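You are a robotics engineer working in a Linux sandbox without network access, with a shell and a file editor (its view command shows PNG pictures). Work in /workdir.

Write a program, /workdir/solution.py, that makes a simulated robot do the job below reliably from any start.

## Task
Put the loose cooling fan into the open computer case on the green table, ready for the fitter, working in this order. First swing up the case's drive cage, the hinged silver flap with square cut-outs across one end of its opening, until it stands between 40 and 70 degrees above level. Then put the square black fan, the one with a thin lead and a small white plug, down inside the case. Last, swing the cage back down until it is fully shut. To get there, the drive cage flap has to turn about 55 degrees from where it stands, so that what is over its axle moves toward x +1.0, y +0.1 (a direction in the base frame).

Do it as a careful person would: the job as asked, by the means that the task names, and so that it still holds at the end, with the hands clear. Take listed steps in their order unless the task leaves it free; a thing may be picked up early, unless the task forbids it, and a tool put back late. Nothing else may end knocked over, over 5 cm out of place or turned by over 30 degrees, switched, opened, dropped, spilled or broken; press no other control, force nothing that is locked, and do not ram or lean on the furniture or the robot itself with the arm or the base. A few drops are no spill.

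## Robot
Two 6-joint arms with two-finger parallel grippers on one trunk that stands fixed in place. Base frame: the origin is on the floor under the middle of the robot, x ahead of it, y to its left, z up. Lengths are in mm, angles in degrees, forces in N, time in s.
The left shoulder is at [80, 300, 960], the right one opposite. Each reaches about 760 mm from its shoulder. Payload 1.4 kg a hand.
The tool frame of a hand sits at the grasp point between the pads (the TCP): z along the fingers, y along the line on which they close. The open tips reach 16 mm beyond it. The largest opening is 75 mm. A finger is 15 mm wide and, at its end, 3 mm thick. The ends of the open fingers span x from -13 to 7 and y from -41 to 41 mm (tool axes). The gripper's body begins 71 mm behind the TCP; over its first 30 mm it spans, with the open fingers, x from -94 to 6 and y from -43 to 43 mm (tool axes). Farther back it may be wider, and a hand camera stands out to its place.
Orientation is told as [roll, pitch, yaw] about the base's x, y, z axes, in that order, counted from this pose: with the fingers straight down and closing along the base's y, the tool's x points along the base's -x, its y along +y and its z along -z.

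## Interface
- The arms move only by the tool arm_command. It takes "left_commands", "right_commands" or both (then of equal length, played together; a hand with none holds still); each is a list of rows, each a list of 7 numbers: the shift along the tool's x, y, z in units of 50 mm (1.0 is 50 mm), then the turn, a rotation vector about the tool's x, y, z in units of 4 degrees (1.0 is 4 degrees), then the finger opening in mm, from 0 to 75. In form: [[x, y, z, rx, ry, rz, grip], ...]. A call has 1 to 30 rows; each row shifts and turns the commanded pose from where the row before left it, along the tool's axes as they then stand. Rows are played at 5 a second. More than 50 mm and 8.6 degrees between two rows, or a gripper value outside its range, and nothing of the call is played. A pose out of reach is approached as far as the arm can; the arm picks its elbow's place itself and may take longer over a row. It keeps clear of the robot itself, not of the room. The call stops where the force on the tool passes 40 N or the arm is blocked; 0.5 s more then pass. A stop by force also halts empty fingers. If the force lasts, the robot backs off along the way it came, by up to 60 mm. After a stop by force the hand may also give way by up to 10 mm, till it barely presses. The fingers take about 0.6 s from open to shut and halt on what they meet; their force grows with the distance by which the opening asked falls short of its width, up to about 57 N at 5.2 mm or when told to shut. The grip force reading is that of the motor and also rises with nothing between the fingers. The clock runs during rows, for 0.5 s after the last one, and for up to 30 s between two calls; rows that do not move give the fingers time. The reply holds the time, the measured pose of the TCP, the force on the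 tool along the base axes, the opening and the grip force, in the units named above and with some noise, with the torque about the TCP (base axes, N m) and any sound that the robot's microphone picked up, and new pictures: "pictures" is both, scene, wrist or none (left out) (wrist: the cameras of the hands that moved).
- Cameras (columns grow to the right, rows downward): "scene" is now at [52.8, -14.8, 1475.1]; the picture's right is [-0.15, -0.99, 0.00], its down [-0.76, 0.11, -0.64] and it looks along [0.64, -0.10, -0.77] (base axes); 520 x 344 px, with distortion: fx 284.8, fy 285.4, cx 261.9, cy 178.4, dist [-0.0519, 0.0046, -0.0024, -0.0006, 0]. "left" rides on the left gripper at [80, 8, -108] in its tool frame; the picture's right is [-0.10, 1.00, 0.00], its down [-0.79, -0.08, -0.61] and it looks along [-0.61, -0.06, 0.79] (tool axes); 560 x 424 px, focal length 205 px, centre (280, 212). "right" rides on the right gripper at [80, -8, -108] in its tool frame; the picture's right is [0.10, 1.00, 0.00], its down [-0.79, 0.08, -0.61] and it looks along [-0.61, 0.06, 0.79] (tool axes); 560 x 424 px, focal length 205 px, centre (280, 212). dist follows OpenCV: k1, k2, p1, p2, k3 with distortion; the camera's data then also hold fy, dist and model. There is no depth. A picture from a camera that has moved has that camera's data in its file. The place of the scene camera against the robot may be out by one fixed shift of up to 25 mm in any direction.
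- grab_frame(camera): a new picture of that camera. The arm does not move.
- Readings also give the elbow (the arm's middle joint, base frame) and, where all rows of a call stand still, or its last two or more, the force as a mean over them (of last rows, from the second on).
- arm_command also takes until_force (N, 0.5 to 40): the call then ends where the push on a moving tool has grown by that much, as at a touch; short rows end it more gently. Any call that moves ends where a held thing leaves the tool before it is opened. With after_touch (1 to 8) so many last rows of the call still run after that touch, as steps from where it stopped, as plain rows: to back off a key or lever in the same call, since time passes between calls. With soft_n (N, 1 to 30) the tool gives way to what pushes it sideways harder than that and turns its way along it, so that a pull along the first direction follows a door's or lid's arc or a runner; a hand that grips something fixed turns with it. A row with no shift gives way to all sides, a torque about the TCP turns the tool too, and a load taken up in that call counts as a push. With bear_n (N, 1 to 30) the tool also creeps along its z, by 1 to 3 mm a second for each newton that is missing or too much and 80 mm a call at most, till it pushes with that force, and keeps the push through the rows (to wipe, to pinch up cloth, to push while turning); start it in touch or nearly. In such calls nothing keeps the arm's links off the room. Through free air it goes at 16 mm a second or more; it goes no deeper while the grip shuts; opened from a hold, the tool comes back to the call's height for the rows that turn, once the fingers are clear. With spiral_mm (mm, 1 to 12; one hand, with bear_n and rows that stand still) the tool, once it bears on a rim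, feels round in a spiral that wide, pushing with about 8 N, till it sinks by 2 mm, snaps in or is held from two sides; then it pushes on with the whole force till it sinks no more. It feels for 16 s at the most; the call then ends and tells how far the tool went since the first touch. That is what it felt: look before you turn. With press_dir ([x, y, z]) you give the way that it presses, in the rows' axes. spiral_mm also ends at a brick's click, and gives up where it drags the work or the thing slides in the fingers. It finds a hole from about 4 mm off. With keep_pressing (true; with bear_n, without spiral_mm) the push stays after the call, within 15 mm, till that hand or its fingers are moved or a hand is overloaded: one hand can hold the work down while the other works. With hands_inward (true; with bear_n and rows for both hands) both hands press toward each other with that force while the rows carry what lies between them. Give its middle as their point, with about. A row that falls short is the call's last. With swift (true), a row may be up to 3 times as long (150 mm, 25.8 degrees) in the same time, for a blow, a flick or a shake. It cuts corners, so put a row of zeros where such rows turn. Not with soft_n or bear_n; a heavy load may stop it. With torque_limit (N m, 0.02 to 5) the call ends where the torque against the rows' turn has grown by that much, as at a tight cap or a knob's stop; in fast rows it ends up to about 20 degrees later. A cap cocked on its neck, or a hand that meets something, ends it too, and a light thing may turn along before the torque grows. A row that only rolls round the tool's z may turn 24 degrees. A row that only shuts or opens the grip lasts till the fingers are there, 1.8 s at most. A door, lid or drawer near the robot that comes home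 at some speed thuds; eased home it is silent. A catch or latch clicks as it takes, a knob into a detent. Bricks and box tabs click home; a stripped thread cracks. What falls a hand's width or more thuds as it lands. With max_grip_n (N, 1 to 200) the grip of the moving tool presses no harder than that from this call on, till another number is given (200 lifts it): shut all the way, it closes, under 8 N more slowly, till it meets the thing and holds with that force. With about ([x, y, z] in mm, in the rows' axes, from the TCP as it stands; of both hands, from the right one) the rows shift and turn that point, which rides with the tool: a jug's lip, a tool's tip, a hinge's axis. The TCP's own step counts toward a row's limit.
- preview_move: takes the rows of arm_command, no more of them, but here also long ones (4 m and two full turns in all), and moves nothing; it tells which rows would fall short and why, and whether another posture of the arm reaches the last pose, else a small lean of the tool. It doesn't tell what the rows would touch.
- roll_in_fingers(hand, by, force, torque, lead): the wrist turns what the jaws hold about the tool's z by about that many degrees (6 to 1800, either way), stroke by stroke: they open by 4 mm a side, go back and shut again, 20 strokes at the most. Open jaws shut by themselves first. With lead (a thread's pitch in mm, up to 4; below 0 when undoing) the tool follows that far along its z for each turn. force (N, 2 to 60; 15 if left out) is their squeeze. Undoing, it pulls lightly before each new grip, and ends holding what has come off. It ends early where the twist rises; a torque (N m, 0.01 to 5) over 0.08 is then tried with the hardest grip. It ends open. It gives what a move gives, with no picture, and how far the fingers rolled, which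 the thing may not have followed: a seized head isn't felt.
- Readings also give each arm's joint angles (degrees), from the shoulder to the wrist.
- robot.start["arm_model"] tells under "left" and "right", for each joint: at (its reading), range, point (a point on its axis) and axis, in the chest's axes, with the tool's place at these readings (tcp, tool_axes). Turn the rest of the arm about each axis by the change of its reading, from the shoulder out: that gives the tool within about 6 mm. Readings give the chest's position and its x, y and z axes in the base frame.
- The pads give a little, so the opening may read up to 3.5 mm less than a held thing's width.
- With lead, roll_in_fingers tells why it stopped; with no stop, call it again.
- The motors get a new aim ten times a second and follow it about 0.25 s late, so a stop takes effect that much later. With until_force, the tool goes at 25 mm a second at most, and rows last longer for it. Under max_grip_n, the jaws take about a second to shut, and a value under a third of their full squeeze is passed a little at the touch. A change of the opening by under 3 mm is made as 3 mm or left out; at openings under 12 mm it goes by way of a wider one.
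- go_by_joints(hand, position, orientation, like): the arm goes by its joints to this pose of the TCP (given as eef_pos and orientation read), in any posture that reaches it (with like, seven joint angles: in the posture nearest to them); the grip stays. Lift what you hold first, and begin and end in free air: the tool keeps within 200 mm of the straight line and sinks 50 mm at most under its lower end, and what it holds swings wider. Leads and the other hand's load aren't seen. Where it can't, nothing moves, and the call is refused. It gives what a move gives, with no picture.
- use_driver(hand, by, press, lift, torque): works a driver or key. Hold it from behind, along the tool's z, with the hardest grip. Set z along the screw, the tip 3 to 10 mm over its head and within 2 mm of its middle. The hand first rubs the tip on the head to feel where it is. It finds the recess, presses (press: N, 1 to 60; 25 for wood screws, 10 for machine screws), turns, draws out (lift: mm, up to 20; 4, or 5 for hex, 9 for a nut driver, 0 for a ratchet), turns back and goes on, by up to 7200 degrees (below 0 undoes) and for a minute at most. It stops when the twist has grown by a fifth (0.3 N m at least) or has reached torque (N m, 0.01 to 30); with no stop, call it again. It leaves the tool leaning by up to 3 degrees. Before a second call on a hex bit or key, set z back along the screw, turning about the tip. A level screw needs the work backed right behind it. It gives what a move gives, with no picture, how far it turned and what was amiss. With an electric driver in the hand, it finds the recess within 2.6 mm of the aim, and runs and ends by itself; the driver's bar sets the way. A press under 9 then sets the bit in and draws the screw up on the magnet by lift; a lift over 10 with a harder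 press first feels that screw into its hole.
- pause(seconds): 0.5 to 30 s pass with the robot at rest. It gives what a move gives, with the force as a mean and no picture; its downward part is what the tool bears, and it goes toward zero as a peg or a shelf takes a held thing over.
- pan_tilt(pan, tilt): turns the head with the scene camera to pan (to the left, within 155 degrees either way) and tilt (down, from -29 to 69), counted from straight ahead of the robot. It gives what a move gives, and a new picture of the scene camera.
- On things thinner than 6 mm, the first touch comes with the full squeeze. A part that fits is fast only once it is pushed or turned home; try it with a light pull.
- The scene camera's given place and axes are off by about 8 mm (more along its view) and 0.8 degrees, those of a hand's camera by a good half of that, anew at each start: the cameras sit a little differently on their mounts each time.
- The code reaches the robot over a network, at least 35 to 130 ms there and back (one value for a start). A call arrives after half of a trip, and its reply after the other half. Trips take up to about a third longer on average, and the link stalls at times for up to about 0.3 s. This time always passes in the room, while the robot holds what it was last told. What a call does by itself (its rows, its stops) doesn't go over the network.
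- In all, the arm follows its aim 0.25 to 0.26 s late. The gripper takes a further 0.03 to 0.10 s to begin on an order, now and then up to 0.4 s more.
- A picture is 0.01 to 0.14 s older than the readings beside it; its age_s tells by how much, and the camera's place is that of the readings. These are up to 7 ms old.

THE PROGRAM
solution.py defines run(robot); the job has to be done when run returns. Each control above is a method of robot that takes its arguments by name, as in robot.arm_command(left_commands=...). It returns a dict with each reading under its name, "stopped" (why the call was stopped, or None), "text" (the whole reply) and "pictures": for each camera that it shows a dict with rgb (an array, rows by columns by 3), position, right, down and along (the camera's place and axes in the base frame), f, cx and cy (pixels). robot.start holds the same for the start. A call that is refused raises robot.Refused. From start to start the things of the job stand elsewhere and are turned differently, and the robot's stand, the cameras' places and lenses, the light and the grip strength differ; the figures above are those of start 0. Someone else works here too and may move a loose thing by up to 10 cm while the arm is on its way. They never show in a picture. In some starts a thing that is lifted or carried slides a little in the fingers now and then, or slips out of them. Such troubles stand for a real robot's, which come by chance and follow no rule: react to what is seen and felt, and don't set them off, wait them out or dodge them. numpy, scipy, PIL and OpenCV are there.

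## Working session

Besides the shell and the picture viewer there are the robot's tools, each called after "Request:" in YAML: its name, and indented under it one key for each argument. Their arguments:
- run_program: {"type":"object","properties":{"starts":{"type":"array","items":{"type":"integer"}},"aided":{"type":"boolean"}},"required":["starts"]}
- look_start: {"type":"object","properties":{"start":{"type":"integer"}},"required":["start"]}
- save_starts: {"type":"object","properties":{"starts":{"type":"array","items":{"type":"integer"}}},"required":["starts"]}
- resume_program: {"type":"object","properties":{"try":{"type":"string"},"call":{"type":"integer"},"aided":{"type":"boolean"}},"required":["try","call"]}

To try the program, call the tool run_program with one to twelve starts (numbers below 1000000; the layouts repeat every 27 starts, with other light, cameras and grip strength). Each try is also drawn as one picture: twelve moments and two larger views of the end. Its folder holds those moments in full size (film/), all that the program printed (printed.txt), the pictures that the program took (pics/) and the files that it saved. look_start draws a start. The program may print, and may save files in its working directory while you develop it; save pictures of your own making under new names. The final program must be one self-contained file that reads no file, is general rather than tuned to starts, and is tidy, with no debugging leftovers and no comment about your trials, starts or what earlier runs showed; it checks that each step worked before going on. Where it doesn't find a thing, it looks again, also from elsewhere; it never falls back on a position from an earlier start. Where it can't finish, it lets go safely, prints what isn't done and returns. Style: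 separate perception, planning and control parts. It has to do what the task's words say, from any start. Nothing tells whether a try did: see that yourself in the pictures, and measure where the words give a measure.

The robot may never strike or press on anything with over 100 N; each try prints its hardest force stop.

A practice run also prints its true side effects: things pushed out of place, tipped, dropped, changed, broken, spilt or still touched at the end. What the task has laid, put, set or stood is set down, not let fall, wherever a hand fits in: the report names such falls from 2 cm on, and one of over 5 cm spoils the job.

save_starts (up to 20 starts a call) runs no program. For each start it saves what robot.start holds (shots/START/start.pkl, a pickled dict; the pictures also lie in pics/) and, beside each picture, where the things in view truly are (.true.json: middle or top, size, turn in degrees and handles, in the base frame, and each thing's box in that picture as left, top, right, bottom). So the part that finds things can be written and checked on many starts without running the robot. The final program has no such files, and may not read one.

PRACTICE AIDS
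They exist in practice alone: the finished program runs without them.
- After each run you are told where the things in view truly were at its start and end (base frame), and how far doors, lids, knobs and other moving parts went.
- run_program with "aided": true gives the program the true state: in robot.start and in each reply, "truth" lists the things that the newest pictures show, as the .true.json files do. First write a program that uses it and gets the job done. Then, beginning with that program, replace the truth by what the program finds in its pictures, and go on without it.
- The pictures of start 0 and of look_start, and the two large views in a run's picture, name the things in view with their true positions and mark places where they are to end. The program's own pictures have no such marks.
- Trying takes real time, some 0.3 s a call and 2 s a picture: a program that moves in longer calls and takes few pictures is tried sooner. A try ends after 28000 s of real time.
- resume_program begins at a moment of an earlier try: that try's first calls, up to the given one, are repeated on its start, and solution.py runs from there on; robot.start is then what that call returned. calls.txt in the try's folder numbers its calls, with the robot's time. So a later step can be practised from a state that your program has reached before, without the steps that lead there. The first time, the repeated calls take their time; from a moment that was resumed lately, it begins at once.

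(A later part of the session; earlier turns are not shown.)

```bash
cd /workdir/runs; for d in 025*; do echo $d $(grep -c TEXT $d/log.txt); grep "^X" $d/log.txt | cut -c1-200; grep -m1 reply $d/log.txt; grep -m2 "fan fit" $d/log.txt; cat $d/printed.txt | tail -4; done
```

```text
025_start56 0
X wall -25 old [ 4.1  2.3 -0.8] [ -4.  -2. -10.] w1.3 (0.80 x-5.1 z-0.0 r-1.5 w1.3) LOST at 8 t=16
X corner -25 back [ 3.   0.8 -0.8] [ -9.   2. -13.] w0.0 LOST at 0 t=1
X corner -12 back [-3.8  3.4 -0.9] [ -2.  -1. -14.] w17.6 (0.79 x0.8 z0.5 r-1.0 w17.6) (0.80 x1.0 z0.4 r-1.0 w17.6)
X corner -3 back [-0.3 -4.8 -0.4] [ -2.  -2. -11.] w17.8 (0.83 x3.3 z0.1 r-0.0 w17.8) (0.82 x3.4 z0.0 r-0.1 w17.6)
X wall -25 bear4 [ 5.7  0.9 -2.2] F[-0.1, -0.2, 4.4] w1.3 (0.76 x-6.0 z-0.5 r-9.8 w1.0) LOST at 1 t=6
X wall -25 back [-0.3  5.9 -0.8] [ -3.  -0. -15.] w1.3 (0.69 x1.3 z1.6 r-1.2 w1.3) (0.64 x4.5 z0.8 r-3.9 w1.3)
X wall -12 old [ 4.6  1.3 -0.5] [ -7.  -2. -18.] w1.3 (0.80 x-5.7 z0.4 r-1.1 w1.3) (0.80 x-5.6 z0.3 r-2.7 w1.3)
X corner -25 back [-0.3 -2.2 -0.4] [ -5.  -3. -18.] w17.8 (0.72 x-0.5 z0.5 r-0.2 w17.8) (0.75 x-0.2 z0.3 r-0.1 w17.8)
X corner -12 back [-4.6  1.5 -1. ] [ -2.   1. -15.] w0.0 LOST at 0 t=1
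X corner -3 back [-4.4  2.5 -0.7] [ -3.   1. -16.] w17.8 (0.82 x1.6 z0.2 r-0.6 w17.8) LOST at 1 t=6
X wall -25 bear8 [-1.5  4.6 -0.5] F[-0.9, -0.5, 7.6] w1.3 (0.71 x2.4 z1.5 r-0.2 w1.3) (0.66 x4.9 z1.5 r-2.9 w1.3)
X wall -25 old [ 6.6  4.  -1. ] [-4. -4.  5.] w1.3 (0.77 x-7.9 z0.1 r-1.0 w1.3) (0.76 x-7.7 z0.1 r-2.5 w1.3)
   reply clock: 234.1 | left_eef_pos: [280.8, 470.8, 1047.1] | left_orientation: [0.1, -19.5, 30.0] | left_force: [0.1, 0.3, -0.7] | left_mean force: [-0.04, 0.05, -0.07] | left_ft_torque: [0.01, 0.0, -0.04] | left_gripper_width: 75.0 | left_grip_force: 0.1 | left_joint angles: [-38.1, -5.1, 0.0, 93.8, 71.9, 87.5, -7.6] | left_elbow: [56.9, 298.1, 1223.0] | right_eef_pos: [469.4, -188.5, 815.8] | right_orientation: [3.5, -28.7,
  fan fit 3 0.83 192 [561.3 -49.2 776.7][ -0.6   2.7 -61.9] 239
  fan fit 7 0.85 192 [ 436.  -144.4  779.9][ -0.    3.1 -60.4] 232
```

```bash
cd /workdir; ls; ls dev; wc -l dev/p*.py dev/dbg.py dev/x4.py; cat dev/b.sh dev/mk.sh dev/fin.py
```

```text
dev
pics
runs
shots
solution.py
start0
a.png
avg.py
b.png
b.sh
ba.pkl
ba.py
base.py
casefit.py
dbg.py
dv.py
e1.py
e10.py
e11.py
e12.py
e13.py
e14.py
e15.py
e16.py
e17.py
e18.py
e19.py
e2.py
e20.py
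e21.py
e3.py
e4.py
e5.py
e6.py
e7.py
e8.py
e9.py
fanfit.py
fin.py
fing.py
fingba.py
geo.py
hand.py
kin.py
lib.py
log.txt
m0.png
m1.png
m2.png
mk.sh
mock.py
mockpatch.py
mont.py
old
old2
p0.py
p1.py
p2.py
p3.py
p4.py
p5.py
p6.py
p7.py
plot.py
pnp1.py
poses.pkl
ref.pkl
show.py
sweep.py
t1.py
t10.py
t11.py
t12.py
t2.py
t3.py
t4.py
t5.py
t6.py
t7.py
t8.py
t9.py
tab.py
x1.py
x2.py
x3.py
x4.py
zoom.py
  103 dev/p0.py
  109 dev/p1.py
  211 dev/p2.py
  110 dev/p3.py
  108 dev/p4.py
  223 dev/p5.py
  118 dev/p6.py
  286 dev/p7.py
   16 dev/plot.py
   16 dev/pnp1.py
   47 dev/dbg.py
   71 dev/x4.py
 1418 total
#!/bin/bash
cd /workdir/dev; ./mk.sh p0.py p1.py p2.py p3.py p4.py p5.py p6.py dbg.py p7.py
#!/bin/bash
cd /workdir/dev; cat "$@" > ../solution.py
import re
parts=[open(f'/workdir/dev/p{i}.py').read() for i in range(8)]
parts=['\n'.join(l for l in p.split('\n') if 'if DEBUG' not in l).strip('\n') for p in parts]
s='\n\n\n'.join(parts)+'\n'
open('/workdir/solution.py','w').write(s)
assert 'DEBUG' not in s
for i,l in enumerate(s.split('\n'),1):
    if len(l)>120: print('long',i,len(l))
names=set(re.findall(r'^\s*(?:def|class) (\w+)',s,re.M))|set(re.findall(r'^([A-Z_]+)\b.*=',s,re.M))
for n in sorted(names):
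    if len(re.findall(r'\b'+n+r'\b',s))<2: print('unused',n)
print(len(s.split('\n')),'lines')
```

```bash
cd /workdir/dev; cat p0.py p1.py
```

```text
"""Put the loose fan into the open computer case: lift the drive cage, set the fan down, shut the cage.

Lengths are in mm and angles in degrees. Poses are 4 x 4 matrices, in the base frame unless named otherwise.
"""
import itertools
from dataclasses import dataclass

import cv2
import numpy as np
from scipy import ndimage
from scipy.spatial.transform import Rotation


# ----------------------------------------------------------------------------------------------
# Geometry
# ----------------------------------------------------------------------------------------------

def frame(position=(0, 0, 0), turn=(0, 0, 0)):
    """A pose from a position and a rotation vector."""
    pose = np.eye(4)
    pose[:3, :3] = cv2.Rodrigues(np.radians(np.array(turn, float)))[0]
    pose[:3, 3] = position
    return pose


def frames(positions, turns):
    """Many poses from rows of positions and of rotation vectors."""
    positions, turns = np.broadcast_arrays(np.asarray(positions, float), np.asarray(turns, float))
    poses = np.tile(np.eye(4), (len(positions), 1, 1))
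    poses[:, :3, :3] = Rotation.from_rotvec(np.radians(turns)).as_matrix()
    poses[:, :3, 3] = positions
    return poses


def lattice(*axes):
    """All combinations of the values, one to a row."""
    return np.array(list(itertools.product(*axes)), float)


def turn_x(angle):
    return frame(turn=(angle, 0, 0))


def turn_y(angle):
    return frame(turn=(0, angle, 0))


def turn_z(angle):
    return frame(turn=(0, 0, angle))


def inverse(pose):
    back = np.eye(4)
    back[:3, :3] = pose[:3, :3].T
    back[:3, 3] = -pose[:3, :3].T @ pose[:3, 3]
    return back


def carry(pose, points):
    """Points of the pose's own frame, told in its parent frame."""
    return np.asarray(points, float) @ pose[:3, :3].T + pose[:3, 3]


def shifted(pose, shift):
    return frame(shift) @ pose


def rotation_vector(pose):
    return np.degrees(Rotation.from_matrix(pose[:3, :3]).as_rotvec())


def gap(first, second):
    """Distance and angle between two poses."""
    step = inverse(first) @ second
    return np.linalg.norm(step[:3, 3]), np.linalg.norm(rotation_vector(step))


def blend(first, second, share):
    step = inverse(first) @ second
    return first @ frame(step[:3, 3] * share, rotation_vector(step) * share)


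def yaw_of(pose):
    return np.degrees(np.arctan2(pose[1, 0] - pose[0, 1], pose[0, 0] + pose[1, 1]))


def upright(pose):
    """The pose with its lean taken out."""
    return frame(pose[:3, 3], (0, 0, yaw_of(pose)))


def unit(vectors):
    vectors = np.asarray(vectors, float)
    return vectors / np.maximum(np.linalg.norm(vectors, axis=-1, keepdims=True), 1e-9)


def box_corners(box):
    """The corners of a box given as (x0, x1, y0, y1, z0, z1)."""
    return lattice(box[0:2], box[2:4], box[4:6])


FINGERS_DOWN = turn_y(180)


# ----------------------------------------------------------------------------------------------
# Shapes of the things and of the hand
# ----------------------------------------------------------------------------------------------

def circle(x, y, z, radius, sides):
    angles = np.linspace(0, 2 * np.pi, sides + 1)
    return [(x + radius * np.cos(a), y + radius * np.sin(a), z) for a in angles]


def rectangle(x0, x1, y0, y1, z):
    return [(x0, y0, z), (x1, y0, z), (x1, y1, z), (x0, y1, z), (x0, y0, z)]


TABLE_HEIGHT = 780

# The case's frame lies on the table under its middle, with x toward the flap's hinge.
RIM_HEIGHT = 160
CASE_BOX = (-190, 195, -188, 185, 0, RIM_HEIGHT)
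HINGE = frame((151, 0, 157))
CASE_LINES = [
    ([(-172, -163, 158), (-172, 77, 158)], 1),
    ([(-185.8, 170, 158), (-185.8, -178, 158)], 1),
    ([(20, -166.5, 158), (-166, -166.5, 158)], 1),
    ([(-180, -188, 158.6), (180, -188, 158.6)], 0),
    ([(-180, 185, 158.6), (180, 185, 158.6)], 0),
    ([(-38, 150.3, 157.3), (40, 150.3, 157.3)], 1),
    ([(-160, 78.5, 149.2), (-39.3, 78.5, 149.2), (-39.3, 148, 149.2)], 1),
    ([(41.4, 148, 154.7), (41.4, 108, 154.7)], 1),
    (circle(-71, -20.7, 71, 16.6, 24), 1),
    (circle(-71, -20.7, 71, 8.4, 12), 1),
    (circle(-71, -20.7, 72, 38.4, 32), -1),
]
FLAP_LINES = [
    ([(24.3, 90, 153.4), (24.3, -160, 153.4)], 1),
    (rectangle(110.1, 145.5, 33.5, 69, 154.8), -1),
    (rectangle(106.8, 145.5, -33.9, 4, 154.8), -1),
    (rectangle(67.7, 145.5, -101.3, -65.1, 154.8), -1),
    (rectangle(67.7, 145.5, -160.9, -131, 154.8), -1),
]
RAISED_FLAP_LINES = [
    ([(22.6, 90, 158.7), (22.6, -160, 158.7)], -1),
    ([(22, -35, 147.7), (22, -160, 147.7)], 1),
    ([(26, -21, 128), (120, -21, 128)], 0),
]
CASE_WALLS = [
    (-192, -176, -188, 185, 0, RIM_HEIGHT), (151, 195, -188, 185, 0, RIM_HEIGHT),
    (-186, 195, -188, -180, 0, RIM_HEIGHT), (-186, 195, 150, 185, 0, RIM_HEIGHT),
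    (-186, 195, -188, -166, 150, RIM_HEIGHT), (-192, -171, -188, 185, 150, RIM_HEIGHT),
]
CASE_PARTS = [
    (-176, -39, 78, 150, 0, 150),  # power supply
    (41, 151, 103, 150, 0, 156),  # optical drive bay
    (-113, -29, -62, 21, 0, 75),  # processor cooler
    (-176, -135, -70, 78, 0, 50),  # sockets
    (-3, 22, -90, 48, 0, 35),  # memory
]
BOARD_HEIGHT = 22
FLAP_BOXES = [(22, 151, -163, 95, 147, 158), (22, 151, -32, 90, 124, 158)]

# The fan's frame lies under the middle of its lower face.
FAN_BOX = (-40, 40, -40, 40, 0, 25)
FAN_MIDDLE = np.array([0, 0, 12.5])
FAN_LINES = [(carry(turn_z(angle), [(40, -36, 25), (40, 36, 25)]), 0) for angle in range(0, 360, 90)] + [
    (circle(0, 0, 25, 38, 32), -1),
    (circle(0, 0, 22, 15.3, 16), 0),
]
FAN_BALLS = np.array([(x, y, z, 6) for x in (-35, 0, 35) for y in (-35, 0, 35) for z in (6, 19)], float)
FAN_WALL, ROTOR_TOP = 39, 23
FAN_OPENING = 20
LEAD_HANG = 260  # from the fan's middle to its hanging plug

FINGERTIP = np.array([(6, 0, 16), (-7, 0, 16)], float)


def flap_pose(angle):
    """Where the flap's shape lies in the case's frame when it is lifted by the angle."""
    return HINGE @ turn_y(angle) @ inverse(HINGE)


def finger_lines(opening):
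    """The fingers' outline as a hand's camera sees it, in the tool frame."""
    edges = [[(6, 3, 13), (6, 6.7, -9)], [(6, 7.9, -14), (6, 21.3, -46)],
             [(-8, -0.3, 12), (-42, 1.7, -25)], [(5, 0.8, 15.8), (5, 2.4, 15.8)]]
    return [([(x, side * (opening / 2 + y), z) for x, y, z in edge], 0) for side in (1, -1) for edge in edges]


def hand_hulls(opening):
    """Convex parts of the hand that cover its camera's picture, in the tool frame."""
    finger = [(6, 0, 16), (6, 3, 16), (-8, 0, 16), (6, 25, -60), (6, 0, -60), (-70, 0, -60), (-70, 25, -60)]
    fingers = [[(x, side * (opening / 2 + y), z) for x, y, z in finger] for side in (1, -1)]
    return fingers + [box_corners((-90, 7, -45 - opening / 4, 45 + opening / 4, -140, -56))]


def hand_balls(opening):
    """Balls (x, y, z, radius) that fill the hand with its camera, in the tool frame."""
    finger = [(3, 1.5, 13, 3), (-4, 1.5, 13, 3), (1, 3, 0, 5), (-13, 3, -2, 5), (-1, 5, -18, 7), (-28, 5, -20, 7),
              (-4, 10, -40, 11), (-30, 10, -42, 11), (-56, 10, -43, 11),
              (-6, 12, -60, 13), (-42, 12, -60, 13), (-84, 12, -59, 14)]
    fingers = [(x, side * (opening / 2 + y), z, radius) for side in (1, -1) for x, y, z, radius in finger]
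    rails = [(x, y, -76, 14) for x in (-7, -46, -85) for y in (-34, 0, 34)]
    body = [(-44, 0, z, 34) for z in (-105, -135, -166)]
    camera = [(15, 0, -122, 14), (45, 0, -122, 14), (84, 0, -120, 25)]
    return np.array(fingers + rails + body + camera)


# ----------------------------------------------------------------------------------------------
# Perception
# ----------------------------------------------------------------------------------------------
```

```bash
cd /workdir/dev; cat p4.py p5.py
```

```text
# ----------------------------------------------------------------------------------------------
# Planning
# ----------------------------------------------------------------------------------------------

def tool_poses(positions, headings, tilts, roll):
    """Tool poses whose fingers lean from straight down by the tilt toward the heading."""
    leaning = frames((0, 0, 0), np.outer(tilts, (0, -1, 0))) @ FINGERS_DOWN @ turn_z(roll)
    return frames(positions, np.outer(headings, (0, 0, 1))) @ leaning


def tool_pose(position, heading, tilt, roll):
    return tool_poses(position, [heading], [tilt], roll)[0]


class Kinematics:
    """An arm as heading, three link pitches in its plane, and the tool's side lean and roll.

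    The trim is the turn from the tool's pose by the joints' readings to its pose as found by sight.
    """

    def __init__(self, start, side):
        model = start["arm_model"][side]
        chest = frame(start["chest position"])
        chest[:3, :3] = np.array(start["chest axes"]).T
        points, axes = carry(chest, model["point"]), np.array(model["axis"]) @ chest[:3, :3].T
        tool = chest @ frame(model["tcp"])
        tool[:3, :3] = chest[:3, :3] @ np.array(model["tool_axes"]).T
        wrist = points[5] + axes[5] * ((points[6] - points[5]) @ axes[5])
        self.trim = np.eye(4)
        self.wrist_in_tool = carry(inverse(tool), wrist)
        self.root = np.array([*points[0][:2], points[1][2]])
        self.lengths = np.linalg.norm(np.diff([self.root, *points[[1, 3, 4]], wrist], axis=0), axis=1)
        used = [0, 1, 3, 4, 5, 6]
        limits = np.array(model["range"])[used] - np.array(model["at"])[used, None]
        limits[0] = np.sort(limits[0] * np.sign(axes[0][2]))
        self.limits = limits + self.joints(tool[None])[0][:, None]
        self.limits[2, 0] = 15

    def joints(self, poses):
        """Joint angles for tool poses; a pose beyond the stretched arm gives an elbow angle below zero."""
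        poses = poses @ inverse(self.trim)
        wrist = poses[:, :3, :3] @ self.wrist_in_tool + poses[:, :3, 3] - self.root
        heading = np.arctan2(wrist[:, 1], wrist[:, 0])
        ahead = np.stack([np.cos(heading), np.sin(heading), 0 * heading], axis=1)
        left = np.cross((0, 0, 1), ahead)
        fingers = poses[:, :3, 2]
        pitch = np.pi - np.arctan2((fingers * ahead).sum(axis=1), -fingers[:, 2])
        lean = np.arcsin(np.clip((fingers * left).sum(axis=1), -1, 1))
        below = ahead * np.cos(pitch)[:, None] - np.outer(np.sin(pitch), (0, 0, 1))
        roll = np.arctan2(-(below * poses[:, :3, 1]).sum(axis=1), (below * poses[:, :3, 0]).sum(axis=1))
        offset, upper, fore, hand = self.lengths
        out = np.hypot(wrist[:, 0], wrist[:, 1]) - offset - hand * np.sin(pitch)
        up = wrist[:, 2] - hand * np.cos(pitch)
        cosine = (out ** 2 + up ** 2 - upper ** 2 - fore ** 2) / (2 * upper * fore)
        bend = np.arccos(np.clip(cosine, -1, 1))
        shoulder = np.arctan2(out, up) - np.arctan2(fore * np.sin(bend), upper + fore * np.cos(bend))
        elbow = bend - np.sqrt(2 * np.maximum(cosine - 1, 0))
        return np.degrees(np.stack([heading, shoulder, elbow, pitch - shoulder - bend, lean, roll], axis=1))

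    def links(self, joints):
        """Elbow, end of the forearm and wrist for rows of joint angles."""
        angles = np.radians(joints)
        pitches = np.hstack([np.full((len(joints), 1), np.pi / 2), np.cumsum(angles[:, 1:4], axis=1)])
        out = np.cumsum(self.lengths * np.sin(pitches), axis=1)
        up = np.cumsum(self.lengths * np.cos(pitches), axis=1)
        points = np.stack([out * np.cos(angles[:, :1]), out * np.sin(angles[:, :1]), up], axis=-1)
        return self.root + points[:, 1:]

    def pose(self, joints):
        wrist = self.links(joints[None])[0, -1]
        turned = turn_z(joints[0]) @ turn_y(joints[1:4].sum()) @ turn_x(-joints[4]) @ turn_z(joints[5])
        return frame(wrist) @ turned @ frame(-self.wrist_in_tool) @ self.trim

    def slack(self, joints):
        """Degrees left to the nearest joint limit."""
        return np.minimum(joints - self.limits[:, 0], self.limits[:, 1] - joints).min(axis=1)

    def sweep(self, start, goal, arch=0):
        """Tool poses from one pose to another with the joints moving evenly and the shoulder arching up."""
        first, last = self.joints(np.array([start, goal]))
        shares = np.linspace(0, 1, int((np.abs(last - first).max() + 2 * arch) / 6) + 2)[1:-1]
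        lift = np.array([0, arch, 0, 0, 0, 0])
        return [self.pose(first + (last - first) * s - lift * np.sin(np.pi * s)) for s in shares] + [goal]

    def balls(self, poses, held):
        """Balls that fill forearm and wrist, and those given in the tool frame, at each tool pose."""
        elbow, bend, wrist = np.moveaxis(self.links(self.joints(poses)), 1, 0)
        left = unit(np.cross((0, 0, 1), wrist - self.root))
        ahead = np.cross(unit(wrist - bend), left)
        arm = [elbow + share * (bend - elbow) for share in (0.4, 0.6, 0.8, 1)] + [wrist + 70 * ahead]
        hand = held[:, :3] @ np.swapaxes(poses[:, :3, :3], 1, 2) + poses[:, None, :3, 3]
        return np.concatenate([hand, np.stack(arm, axis=1)], axis=1), np.append(held[:, 3], [42] * len(arm))


def clearances(balls, solids):
    """For each solid, a pose and a box, and each set of balls, the least distance between them."""
    centres, radii = balls
    points = centres.reshape(-1, 3).T.astype(np.float32)
    least = []
    for pose, box in solids:
        low, high = np.array(box[0::2]), np.array(box[1::2])
        back = inverse(pose @ frame((low + high) / 2)).astype(np.float32)
        beyond = np.abs(back[:3, :3] @ points + back[:3, 3:]) - np.float32((high - low) / 2)[:, None]
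        distance = np.sqrt((np.maximum(beyond, 0) ** 2).sum(axis=0)) + np.minimum(beyond.max(axis=0), 0)
        least.append((distance.reshape(centres.shape[:2]) - radii).min(axis=1))
    return np.array(least)




UNFIT = 1000
OPEN_ANGLE = 55
CARRY_HEIGHT = RIM_HEIGHT + LEAD_HANG


def case_solids(case, angle=None):
    """The case with its parts and, if an angle is given, its flap lifted by that much."""
    flap = [] if angle is None else [(case @ flap_pose(angle), box) for box in FLAP_BOXES]
    return [(case, box) for box in CASE_WALLS + CASE_PARTS] + flap


def table_solid(pose):
    """The table under a thing that stands on it."""
    return upright(pose), (-900, 900, -900, 900, -60, 0)


def strain(arm, poses, held, solids, room=25):
    """A cost for poses near a joint limit or a solid; UNFIT or more where they can't be taken."""
    slack = arm.slack(arm.joints(poses))
    costs = np.maximum(10 - slack, 0) ** 2 / 10 + np.where(slack < 1, 3 * UNFIT, 0)
    free = slack > -10
    distances = clearances(arm.balls(poses[free], held), solids)
    costs[free] += (20 * np.maximum(1 - distances / room, 0) ** 2).sum(axis=0) + UNFIT * (distances.min(axis=0) < 4)
    return costs


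def optimise(cost_of, low, high, count=6000):
    """The values within the bounds that cost least, and their cost; cost_of takes rows of values."""
    chance = np.random.default_rng(0)
    low, high = np.array(low, float), np.array(high, float)
    values = chance.uniform(low, high, (count, len(low)))
    for spread in (0.1, 0.06, 0.03, 0.015):
        best = values[np.argsort(cost_of(values))[:20]]
        varied = np.repeat(best, count // 80, axis=0)
        values = np.vstack([best, np.clip(varied + spread * (high - low) * chance.normal(size=varied.shape), low, high)])
    costs = cost_of(values)
    return values[costs.argmin()], costs.min()


def way_across(arm, start, goal, held, solids):
    """A way through free air, arched as much as the solids call for."""
    ways = {arch: arm.sweep(start, goal, arch) for arch in (0, 6, 12, 20, 30)}
    return ways[min(ways, key=lambda arch: strain(arm, np.array(ways[arch]), held, solids, 50).mean() + arch / 10)]


def plan_peek(arm, spot, solids):
    """A tool pose from which the hand's camera sees a spot on the table well, and its cost."""
    bearing = np.degrees(np.arctan2(*(spot[:3, 3] - arm.root)[1::-1]))
    liked, leeway = np.array([30, 0, 120, 0, 15]), np.array([15, 25, 25, 15, 20])

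    def poses_at(values):
        turned = tool_poses(spot[:3, 3], bearing + values[:, 3], values[:, 4], 0)
        return turned @ frames(-values[:, :3], (0, 0, 0))

    def cost_of(values):
        habit = (((values - liked) / leeway) ** 2).sum(axis=1)
        return habit + strain(arm, poses_at(values), hand_balls(75), solids, room=60)

    values, cost = optimise(cost_of, (0, -60, 100, -40, 0), (70, 60, 220, 40, 70), count=2000)
    return poses_at(values[None])[0], cost


@dataclass
class Stroke:
    """A way to work the flap: the tool's touch point stays at a contact point (x, z) of the flap's section.

    Its style is the place along the edge, within span, the tool's heading, and its tilt when shut and when open.
    """
    opening: float
    touch: tuple
    contact: tuple
    span: tuple

    def poses(self, case, styles, angle):
        along, heading, low, high = np.atleast_2d(styles).T
        points = np.column_stack(np.broadcast_arrays(self.contact[0], along, self.contact[1]))
        tilt = low + (high - low) * np.clip(angle / OPEN_ANGLE, 0, 1)
        return case @ tool_poses(carry(flap_pose(angle), points), heading, tilt, 90) @ frame(-np.array(self.touch))

    def angle_at(self, case, tool):
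        """The flap's angle at which its contact point would lie by the tool's touch point."""
        x, _, z = carry(inverse(case @ HINGE) @ tool, self.touch)
        return np.degrees(np.arctan2(z, -x) - np.arctan2(self.contact[1] - HINGE[2, 3], HINGE[0, 3] - self.contact[0]))

    def plan(self, arm, case, angles):
        """The style that suits the arm best at these angles."""
        balls, solids = hand_balls(self.opening), case_solids(case)

        def cost_of(styles):
            habit = (((styles - (np.mean(self.span), 0, 60, 68)) / (np.ptp(self.span) / 2, 10, 6, 8)) ** 2).sum(axis=1)
            return habit + sum(strain(arm, self.poses(case, styles, angle), balls, solids) for angle in angles)

        return optimise(cost_of, (self.span[0], -30, 48, 50), (self.span[1], 30, 72, 90), count=2000)[0]


# The lower of the open fingers goes in between the tray's walls; shut fingers lie over the edge.
LIFTING = Stroke(opening=64, touch=(0, -32, 16), contact=(42, 153), span=(24, 38))
LOWERING = Stroke(opening=0, touch=(0, -7, -9), contact=(22, 158), span=(-90, 55))


def pinch(wall, flip, lean):
    """The tool's pose in the fan's frame for pinching the top of a wall, leaning along that wall."""
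    pose = FINGERS_DOWN @ turn_z(flip) @ turn_y(lean)
    tips = carry(pose, FINGERTIP)
    lowest = tips[tips[:, 2].argmin()]
    middle = tips.mean(axis=0) + min(1, abs(lean) / 20) * (lowest - tips.mean(axis=0))
    return turn_z(wall) @ shifted(pose, (-middle[0], -FAN_WALL, ROTOR_TOP - lowest[2]))


def loaded_balls(grasp):
    """The balls of the hand and of the fan that it holds."""
    fan = np.column_stack([carry(inverse(grasp), FAN_BALLS[:, :3]), FAN_BALLS[:, 3]])
    return np.vstack([hand_balls(FAN_OPENING), fan])


def plan_placement(arm, case, angle, grasp):
    """The tool's pose that sets the fan on the board beside the cooler, as level as can be, and its cost."""
    held, solids = loaded_balls(grasp), case_solids(case, angle)

    def fans_at(values):
        fans = frames((0, 0, 0), values[:, 2:5] * (1, 1, 0)) @ frames((0, 0, 0), values[:, 2:5] * (0, 0, 1))
        depth = -((box_corners(FAN_BOX) - FAN_MIDDLE) @ fans[:, 2, :3].T).min(axis=0)
        fans[:, :3, 3] = np.column_stack([values[:, :2], BOARD_HEIGHT + depth]) - fans[:, :3, :3] @ FAN_MIDDLE
        return case @ fans, depth - FAN_MIDDLE[2]

    def cost_of(values):
        fans, sink = fans_at(values)
        return strain(arm, fans @ grasp, held, solids) + sink ** 2 / 60

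    values, cost = optimise(cost_of, (-95, -135, -55, -55, -180), (0, -95, 55, 55, 180), count=20000)
    return fans_at(values[None])[0][0] @ grasp, cost


def plan_grasp(arm, fan, case, angle):
    """The pinch that serves best both to take the fan up and to set it into the case; None if none does."""
    solids, costs = case_solids(case, angle) + [table_solid(fan)], {}
    for flip, lean in itertools.product((0, 180), range(-55, 6, 10)):
        placing = plan_placement(arm, case, angle, pinch(0, flip, lean))[1] + (lean / 12) ** 2 + flip / 4
        for wall in range(0, 360, 90):
            pose = fan @ pinch(wall, flip, lean)
            taking = strain(arm, np.array([pose, shifted(pose, (0, 0, 40))]), hand_balls(40), solids).sum()
            costs[wall, flip, lean] = taking + placing
    best = min(costs, key=costs.get)
    if DEBUG: print('grasp', best, round(costs[best]))
    return pinch(*best) if costs[best] < UNFIT else None


def way_up(arm, start, grasp, solids, rise, wish):
    """A clear way on which the fan rises from the tool's start pose, and its cost.

    On each level the fan may step aside and the hand may tip outward; wish gives a cost for the fan's places.
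    """
    steps, tips = np.arange(-90, 91, 15), np.arange(0, 76, 5)
    shape = len(steps), len(steps), len(tips)
    grid = lattice(steps, steps, tips)
    middle = carry(start @ inverse(grasp), FAN_MIDDLE)
    outward = unit(np.cross(middle - arm.root, (0, 0, 1)))
    level_poses = frames(middle + grid * (1, 1, 0), np.outer(grid[:, 2], outward)) @ shifted(start, -middle)
    levels = np.linspace(0, rise, round(rise / 20) + 1)
    totals = [np.where(grid.any(axis=1), np.inf, 0).reshape(shape)]
    sidestep = -0.3 * np.abs(np.mgrid[-1:2, -1:2, -1:2]).sum(axis=0)
    for level in levels[1:]:
        total = ndimage.grey_erosion(totals[-1], structure=sidestep, mode="constant", cval=np.inf).ravel()
        open_cells = total < total.min() + UNFIT
        poses = frame((0, 0, level)) @ level_poses[open_cells]
        total[open_cells] += strain(arm, poses, loaded_balls(grasp), solids, room=30)
        total[~open_cells] = np.inf
        total += wish(middle + grid * (1, 1, 0) + (0, 0, level))
        totals.append(total.reshape(shape))
    cells = [np.array(np.unravel_index(totals[-1].argmin(), shape))]
    for total in totals[-2::-1]:
        near = np.clip(cells[-1] + lattice(*[(0, -1, 1)] * 3).astype(int), 0, np.array(shape) - 1)
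        cells.append(near[np.argmin(total[tuple(near.T)] + 0.3 * np.abs(near - cells[-1]).sum(axis=1))])
    poses = level_poses[np.ravel_multi_index(np.transpose(cells[::-1]), shape)]
    return [shifted(pose, (0, 0, level)) for pose, level in zip(poses, levels)], totals[-1].min()


def fan_middle(case, tool, grasp):
    """The middle of the held fan in the case's frame."""
    return carry(inverse(case) @ tool @ inverse(grasp), FAN_MIDDLE)


def in_case(case, tool, margin=30):
    """Whether the tool is within the case or close to it."""
    place = carry(inverse(case), tool[:3, 3])
    return np.all(place + margin > CASE_BOX[0::2]) and np.all(place - margin < CASE_BOX[1::2])


def way_off_table(arm, case, angle, tool, grasp):
    """The tool's way up beside the case, away from the table's edge and from the flap, and its cost."""

    def wish(places):
        x, _, z = carry(inverse(case), places).T
        return (z > 100) * (x + 70) ** 2 / 800

    solids = case_solids(case, angle) + [table_solid(tool @ inverse(grasp))]
    return way_up(arm, tool, grasp, solids, CARRY_HEIGHT - fan_middle(case, tool, grasp)[2], wish)


def way_in(arm, case, angle, grasp, height):
    """The tool's way from where the fan is at this height over the table down to the board, and its cost.

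    The fan keeps well within the rim till the plug has sunk below it, then moves beside the cooler.
    """
    placement, _ = plan_placement(arm, case, angle, grasp)

    def wish(places):
        x, y, z = carry(inverse(case), places).T
        lane = np.interp(z, (RIM_HEIGHT + 100, RIM_HEIGHT + 160), (-95, -65))
        return (z > RIM_HEIGHT + 50) * (np.maximum(np.abs(x + 55) - 20, 0) ** 2 + (y - lane) ** 2) / 200

    rise = height - fan_middle(case, placement, grasp)[2]
    way, cost = way_up(arm, placement, grasp, case_solids(case, angle), rise, wish)
    return way[::-1], cost


def halved(way):
    """The way with a pose added halfway between any two."""
    return [blend(first, second, share) for first, second in zip(way, way[1:]) for share in (0.5, 1)]
```

```bash
cd /workdir/dev; cat p6.py p7.py
```

```text
# ----------------------------------------------------------------------------------------------
# Control
# ----------------------------------------------------------------------------------------------

class Hand:
    """Moves one hand by absolute poses and keeps its latest readings.

    pose is where the tool is, aim where it is told to be, and grasp its pose in the frame of a fan that it holds.
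    """

    def __init__(self, robot, side):
        self.robot, self.side = robot, side
        self.arm = Kinematics(robot.start, side)
        self.read(robot.start)
        self.aim, self.grip, self.grasp = self.pose, 75.0, None
        self.stated_mount = inverse(self.pose) @ View.stated_pose(robot.start["pictures"][side])
        self.mount, self.mount_share = self.stated_mount, 0.55

    def read(self, reply):
        self.reply = reply
        roll, pitch, yaw = reply[self.side + "_orientation"]
        turned = turn_z(yaw) @ turn_y(pitch) @ turn_x(roll) @ FINGERS_DOWN
        self.pose = frame(reply[self.side + "_eef_pos"]) @ turned @ self.arm.trim
        self.opening = reply[self.side + "_gripper_width"]

    def set_trim(self, trim):
        change = inverse(self.arm.trim) @ trim
        self.arm.trim, self.pose, self.aim = trim, self.pose @ change, self.aim @ change

    def align(self, seen, known):
        """Trims the readings so that a thing seen is turned as it is known to be; gives its pose then."""
        thing = inverse(self.pose) @ seen
        self.set_trim(self.arm.trim @ frame(turn=rotation_vector(inverse(self.pose) @ known @ inverse(thing))))
        return self.pose @ thing

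    def play(self, rows, **options):
        """Plays rows in as many calls as needed; false if the robot stopped them."""
        for first in range(0, len(rows), 30):
            commands = {self.side + "_commands": [[float(x) for x in row] for row in rows[first:first + 30]]}
            self.read(self.robot.arm_command(**commands, **options))
            if DEBUG: note_reply(self)
            if self.reply["stopped"]:
                if DEBUG: print('STOPPED', self.side, self.reply["stopped"], self.reply[self.side + '_force'])
                self.aim = self.pose
                return False
        return True

    def move(self, way, stride=35, grip=None, **options):
        """Leads the commanded pose through the poses of the way, stride mm a row at the most."""
        self.grip = self.grip if grip is None else grip
        rows = []
        for goal in way:
            start = self.aim
            distance, angle = gap(start, goal)
            count = int(max(distance / stride, angle / min(8, 0.4 * stride))) + 1
            for i in range(count):
                pose = blend(start, goal, (i + 1) / count)
                step = self.arm.trim @ inverse(self.aim) @ pose @ inverse(self.arm.trim)
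                rows.append([*step[:3, 3] / 50, *rotation_vector(step) / 4, self.grip])
                self.aim = pose
        return self.play(rows, **options)

    def wait(self, rows=1, grip=None, **options):
        self.grip = self.grip if grip is None else grip
        return self.play([[0] * 6 + [self.grip]] * rows, **options)

    def follow(self, way, stride, leash=45, gains=(1, 1, 1, 1, 1, 1)):
        """Goes from pose to pose, making up for the tool's trailing; false if something holds it back.

        The gains tell how much of the trailing is made up for, along and about the tool's axes.
        """
        for goal in way:
            lag = inverse(self.pose) @ self.aim
            lead = frame(lag[:3, 3] * gains[:3], rotation_vector(lag) * gains[3:])
            if not self.move([goal @ lead], stride) or gap(self.pose, self.aim)[0] > leash:
                return False
        return True

    def settle(self, goal, within=1.5, stride=15):
        """Corrects the command until the readings are at the goal; false if something holds it back."""
        for _ in range(4):
            if max(gap(self.pose, goal)) > within and not self.follow([goal], stride):
                return False
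        return True

    def travel(self, goal, solids, grip=None):
        """Takes the empty hand through free air to the goal; false if it was stopped."""
        return self.move(way_across(self.arm, self.aim, goal, hand_balls(75), solids), grip=grip)

    def draw_back(self, back, up):
        """Stops pressing, then goes back along the fingers and upward."""
        self.move([self.pose, shifted(self.pose @ frame((0, 0, -back)), (0, 0, up))], 15)

    def look(self):
        """A view from the hand's camera with the hand masked; a held fan is measured, then masked too."""
        self.wait(pictures="wrist")
        view = View(self.reply["pictures"][self.side], self.pose @ self.mount)
        for hull in hand_hulls(self.opening):
            view.cover(carry(self.pose, hull))
        if self.grasp is not None:
            fit = fit_fan(view, self.pose @ inverse(self.grasp), 4, 5)
            if DEBUG: print('  held fit', round(fit.share, 2), ps(self.grasp @ inverse(self.pose) @ fit.pose))
            if fit.share > GOOD_FIT:
                self.grasp = inverse(fit.pose) @ self.pose
            view.cover(carry(self.pose @ inverse(self.grasp), box_corners(FAN_BOX)), 8)
        if DEBUG: note_view(self, view)
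        return view

    def calibrate(self):
        """Finds how the camera sits on the hand from the fingers' outline, unless that is known well."""
        if self.mount_share < 0.85:
            self.wait(pictures="wrist")
            fit = fit_fingers(View(self.reply["pictures"][self.side], self.stated_mount), self.opening)
            if DEBUG: print('calib', self.side, round(fit.share, 2), fit.pose[:3, 3].round(1))
            if fit.share > self.mount_share:
                self.mount, self.mount_share = inverse(fit.pose) @ self.stated_mount, fit.share


class Unfinished(Exception):
    """A step of the job can't be done."""


PARKED = {"left": tool_pose((280, 470, 1050), 30, 20, 0), "right": tool_pose((350, -450, 1000), -25, 10, 0)}
SURVEY_POSES = [tool_pose((-110, -10, 270), -10, 45, 90), tool_pose((-120, 10, 300), -15, 50, 90)]
HEAD_POSES = [(0, 50), (-20, 47), (20, 47)]
ACROSS_EDGE = (0, 1, 1, 1, 0, 0)


class Job:
    """The steps of the job: the left hand works the flap, the right one moves the fan."""

    def __init__(self, robot):
        self.robot = robot
        self.left, self.right = Hand(robot, "left"), Hand(robot, "right")
        self.case, self.angle, self.floor = None, 0, None
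        self.trail = []

    @property
    def solids(self):
        case = [] if self.case is None else case_solids(self.case, self.angle)
        return case + [table_solid(frame((0, 0, TABLE_HEIGHT)))]

    def park(self, hand):
        hand.set_trim(np.eye(4))
        hand.travel(PARKED[hand.side], self.solids, grip=75)

    def clear_view(self):
        """Raises both hands straight up, out of whatever they are in, and takes them aside."""
        for hand in (self.left, self.right):
            hand.move([shifted(hand.pose, (0, 0, 115))], 20)
            hand.calibrate()
            self.park(hand)
            hand.calibrate()

    # Finding things

    def overviews(self):
        """Views of the scene camera that show the case, with its pose in them, from one head pose after another."""
        for pan, tilt in HEAD_POSES:
            reply = self.robot.pan_tilt(pan=pan, tilt=tilt)
            view = View(reply["pictures"]["scene"])
            fit = spot_case(view, self.angle)
            if DEBUG: note_scene(reply, view); print('scene', len(_views), round(fit.share, 2), ps(fit.pose))
            if fit.share > GOOD_FIT:
                yield view, upright(fit.pose)

    def find_case(self):
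        for _, self.case in self.overviews():
            return
        raise Unfinished("the computer case is not to be seen")

    def sight_case(self, hand, angle, shift):
        """Corrects the case's place and the hand's trim by a look; gives the view, or None if it tells nothing."""
        view = hand.look()
        fit = fit_case(view, self.case, angle, shift)
        if DEBUG: print('  case fit', len(_views), round(fit.share, 2), fit.shown)
        if fit.share < GOOD_FIT or fit.shown < 70:
            return None
        self.case = hand.align(fit.pose, self.case)
        view.pose = hand.pose @ hand.mount
        if DEBUG: print('     trim', rotation_vector(hand.arm.trim).round(1), ps(self.case))
        return view

    def survey(self):
        """Takes the case's place, the flap's angle and a picture of the case's floor with the left hand's camera."""
        for pose in SURVEY_POSES * 2:
            self.left.set_trim(np.eye(4))
            self.left.travel(self.case @ pose, self.solids, grip=0)
            view = self.sight_case(self.left, None, 18)
            if view:
                angle, share = measure_flap(view, self.case)
                if DEBUG: print('flap', angle, round(share, 2), 'true', flap_now(self.left))
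                if share > 0.55:
                    self.angle, self.floor = angle, floor_picture(view, self.case)
                    return
            self.park(self.left)
            self.find_case()
        raise Unfinished("the drive cage can't be made out")

    def find_fan(self):
        """The fan's pose on the table, spotted from above and then looked at closely; None if it isn't there."""
        hand = self.right
        for overview, case in self.overviews():
            overview.cover(carry(case, box_corners(CASE_BOX)), 1)
            for spot in spot_fans(overview, case[2, 3]):
                pose, cost = plan_peek(hand.arm, spot, self.solids)
                if cost < UNFIT and hand.travel(pose, self.solids):
                    view = hand.look()
                    view.cover(carry(self.case, box_corners(CASE_BOX)), 1)
                    fan = confirm_fan(view, spot)
                    if DEBUG: print('  ', fan_truth(hand))
                    if fan is not None:
                        return fan
            self.park(hand)
        return None

    # Working the flap

    def drive(self, stroke, style, goal, leash, stride):
        """Leads the left hand along the flap's arc, a few degrees at a time, to the goal or till it is held."""
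        hand, holds = self.left, 0
        sense = np.sign(goal - stroke.angle_at(self.case, hand.pose))
        for _ in range(45):
            angle = stroke.angle_at(self.case, hand.pose)
            if DEBUG: print('   drive', round(angle, 1), ps(inverse(hand.pose) @ hand.aim))
            if sense * (goal - angle) < 2 or holds > 2:
                return
            ahead = stroke.poses(self.case, style, angle + np.clip(goal - angle, -5, 5))
            if not hand.follow(ahead, stride, leash, ACROSS_EDGE):
                holds += 1 if hand.reply["stopped"] else 3

    def lift_flap(self):
        """Slips a finger under the flap's edge and swings it up."""
        hand, entry = self.left, self.angle - 17
        style = LIFTING.plan(hand.arm, self.case, (entry, self.angle, 30, OPEN_ANGLE + 5))

        def before_edge(distance):
            return LIFTING.poses(self.case, style, entry)[0] @ frame((0, 0, -distance))

        hand.travel(before_edge(60), self.solids, grip=LIFTING.opening)
        if not self.sight_case(hand, self.angle, 6):
            return
        if hand.follow([before_edge(d) for d in (45, 45, 32, 22, 12, 0)], 8, 35, ACROSS_EDGE):
            self.drive(LIFTING, style, OPEN_ANGLE, leash=75, stride=6)
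            self.angle = max(self.angle, LIFTING.angle_at(self.case, hand.pose))
        hand.draw_back(60, 0)

    def lower_flap(self, goal):
        """Draws the flap down to about the goal; to shut it, it is eased home and pressed."""
        hand = self.left
        style = LOWERING.plan(hand.arm, self.case, np.linspace(goal, self.angle + 8, 4))
        over = shifted(LOWERING.poses(self.case, style, self.angle)[0], (0, 0, 30))
        hand.travel(over @ frame((0, 0, -65)), self.solids, grip=LOWERING.opening)
        if hand.follow([over @ frame((0, 0, -d)) for d in (55, 25, 0)], 12, 45, ACROSS_EDGE):
            if self.angle > 15:
                self.drive(LOWERING, style, max(goal + 6, 15), leash=75, stride=6)
            if goal == 0:
                self.drive(LOWERING, style, -20, leash=32, stride=0.5)
        hand.draw_back(25, 40)

    def set_flap(self, goal, tolerance):
        """Turns the flap until it is seen to stand at the goal."""
        self.survey()
        for _ in range(5):
            if abs(self.angle - goal) > tolerance:
                if self.angle < goal:
                    self.lift_flap()
                else:
                    self.lower_flap(goal)
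                self.survey()
        self.park(self.left)
        if abs(self.angle - goal) > tolerance:
            raise Unfinished(f"the drive cage stands at {self.angle:.0f} degrees instead of {goal}")

    # Moving the fan

    def holds_fan(self):
        return self.right.grasp is not None and self.right.opening > 0.5

    def take_fan(self, fan, grasp):
        """Closes in on the fan by sight and pinches its wall; false if it has gone or isn't held."""
        hand = self.right
        hand.travel(shifted(fan @ grasp, (0, 0, 50)), self.solids, grip=40)
        for height, shift in ((40, 8), (20, 4)):
            hand.settle(shifted(fan @ grasp, (0, 0, height)))
            fit = fit_fan(hand.look(), fan, shift, 2.5)
            if DEBUG: print('  fan fit', len(_views), round(fit.share, 2), fit.shown, ps(fit.pose), fan_truth(hand))
            if fit.share < 0.55:
                return False
            fan = fit.pose
        hand.wait(3, grip=FAN_OPENING)
        hand.follow([shifted(fan @ grasp, (0, 0, height)) for height in (15, 11, 8, 5)], 10)
        if DEBUG: print('before', (hand.pose - fan @ grasp)[:3, 3].round(1), (hand.aim - hand.pose)[:3, 3].round(1))
        hand.follow([shifted(fan @ grasp, (0, 0, -14))], 3)
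        hand.wait(5, grip=0)
        if DEBUG: print('pinched', hand.opening, (hand.pose - fan @ grasp)[:3, 3].round(1), (hand.aim - hand.pose)[:3, 3].round(1))
        hand.grasp, self.trail = grasp, [hand.pose]
        return self.holds_fan()

    def carry_fan(self, way, stride, leash=45):
        """Follows the way as long as the fan is held and nothing holds the hand back."""
        for pose in way:
            free = self.right.follow([pose], stride, leash)
            if DEBUG: note_carry(self, pose, free)
            if not (free and self.holds_fan()):
                return False
            self.trail.append(pose)
        return True

    def bring_fan(self):
        """Lifts the fan till its lead hangs clear of the rim and takes it over the case; false if it fails."""
        hand = self.right
        up, cost = way_off_table(hand.arm, self.case, self.angle, hand.pose, hand.grasp)
        if DEBUG: print('way up', round(cost))
        if cost >= 3 * UNFIT:
            return False
        hand.move([shifted(hand.aim, (0, 0, 25))], 8)
        if not (self.holds_fan() and self.carry_fan(up[2:-1:2] + up[-1:], 10)):
            return False
        down, cost = way_in(hand.arm, self.case, self.angle, hand.grasp, CARRY_HEIGHT)
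        if DEBUG: print('way in', round(cost))
        across = way_across(hand.arm, hand.pose, down[0], loaded_balls(hand.grasp), self.solids)
        return cost < 3 * UNFIT and self.carry_fan(across[2:-1:3] + across[-1:], 12) and hand.wait(10)

    def lower_fan(self):
        """Lowers the fan, by sight while it is over the rim, till it touches down; false if it doesn't get there."""
        hand, sighted, way = self.right, False, []
        for height in range(CARRY_HEIGHT, RIM_HEIGHT + 60, -60):
            if not self.carry_fan(way[1:4], 8):
                return False
            sighted = bool(self.sight_case(hand, self.angle, 12)) or sighted
            way, cost = way_in(hand.arm, self.case, self.angle, hand.grasp, height)
            if DEBUG: print('way in', height, round(cost), held_truth(self), 'to', fan_middle(self.case, way[-1], hand.grasp).round())
            if cost >= 3 * UNFIT:
                return False
        if sighted:
            self.carry_fan(way[:1] + halved(way + [shifted(way[-1], (0, 0, -20))]), 5, leash=40)
        if DEBUG: hand.look(); print('down', held_truth(self))
        return fan_middle(self.case, hand.pose, hand.grasp)[2] < 105

    def let_go(self, arrived):
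        """Sets a held fan down, back on the table unless it has arrived, and takes the hand away."""
        hand = self.right
        while self.trail and self.holds_fan() and not arrived:
            hand.follow([self.trail.pop()], 10)
        hand.move([hand.pose], 5)
        hand.wait(5, grip=FAN_OPENING)
        hand.grasp = None
        while self.trail and in_case(self.case, hand.pose):
            if self.trail[-1][2, 3] > hand.pose[2, 3]:
                hand.follow(self.trail[-1:], 10)
            self.trail.pop()
        self.trail = []
        hand.draw_back(40, 30)
        if DEBUG: hand.look(); print('out', fan_truth(hand))
        self.park(hand)

    # The steps

    def open_cage(self):
        self.clear_view()
        self.find_case()
        self.set_flap(OPEN_ANGLE, tolerance=10)

    def put_fan_in(self):
        """Fetches the fan, again if it is lost, until it is seen to lie in the case."""
        empty = self.floor
        for _ in range(6):
            fan = self.find_fan()
            if fan is not None:
                grasp = plan_grasp(self.right.arm, upright(fan), self.case, self.angle)
                if grasp is None:
                    raise Unfinished("the fan lies where the hand can't take it")
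                self.let_go(arrived=self.take_fan(fan, grasp) and self.bring_fan() and self.lower_fan())
            self.set_flap(OPEN_ANGLE, tolerance=12)
            if fan_has_come(empty, self.floor):
                return
            if fan is None:
                raise Unfinished("the fan is to be seen neither on the table nor in the case")
        raise Unfinished("the fan did not get into the case")

    def shut_cage(self):
        self.set_flap(0, tolerance=1)

    def give_up(self):
        """Sets down what is held and takes both hands out of the way."""
        self.left.aim, self.right.aim = self.left.pose, self.right.pose
        self.let_go(arrived=False)
        self.left.draw_back(40, 30)
        self.park(self.left)


def run(robot):
    job = Job(robot)
    steps = [("swing the drive cage up", job.open_cage),
             ("put the fan into the case", job.put_fan_in),
             ("shut the drive cage", job.shut_cage)]
    for number, (_, step) in enumerate(steps):
        try:
            step()
        except (Unfinished, robot.Refused) as problem:
            print(f"Not done: {'; '.join(name for name, _ in steps[number:])}. Reason: {problem}.")
            job.give_up()
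            return
```

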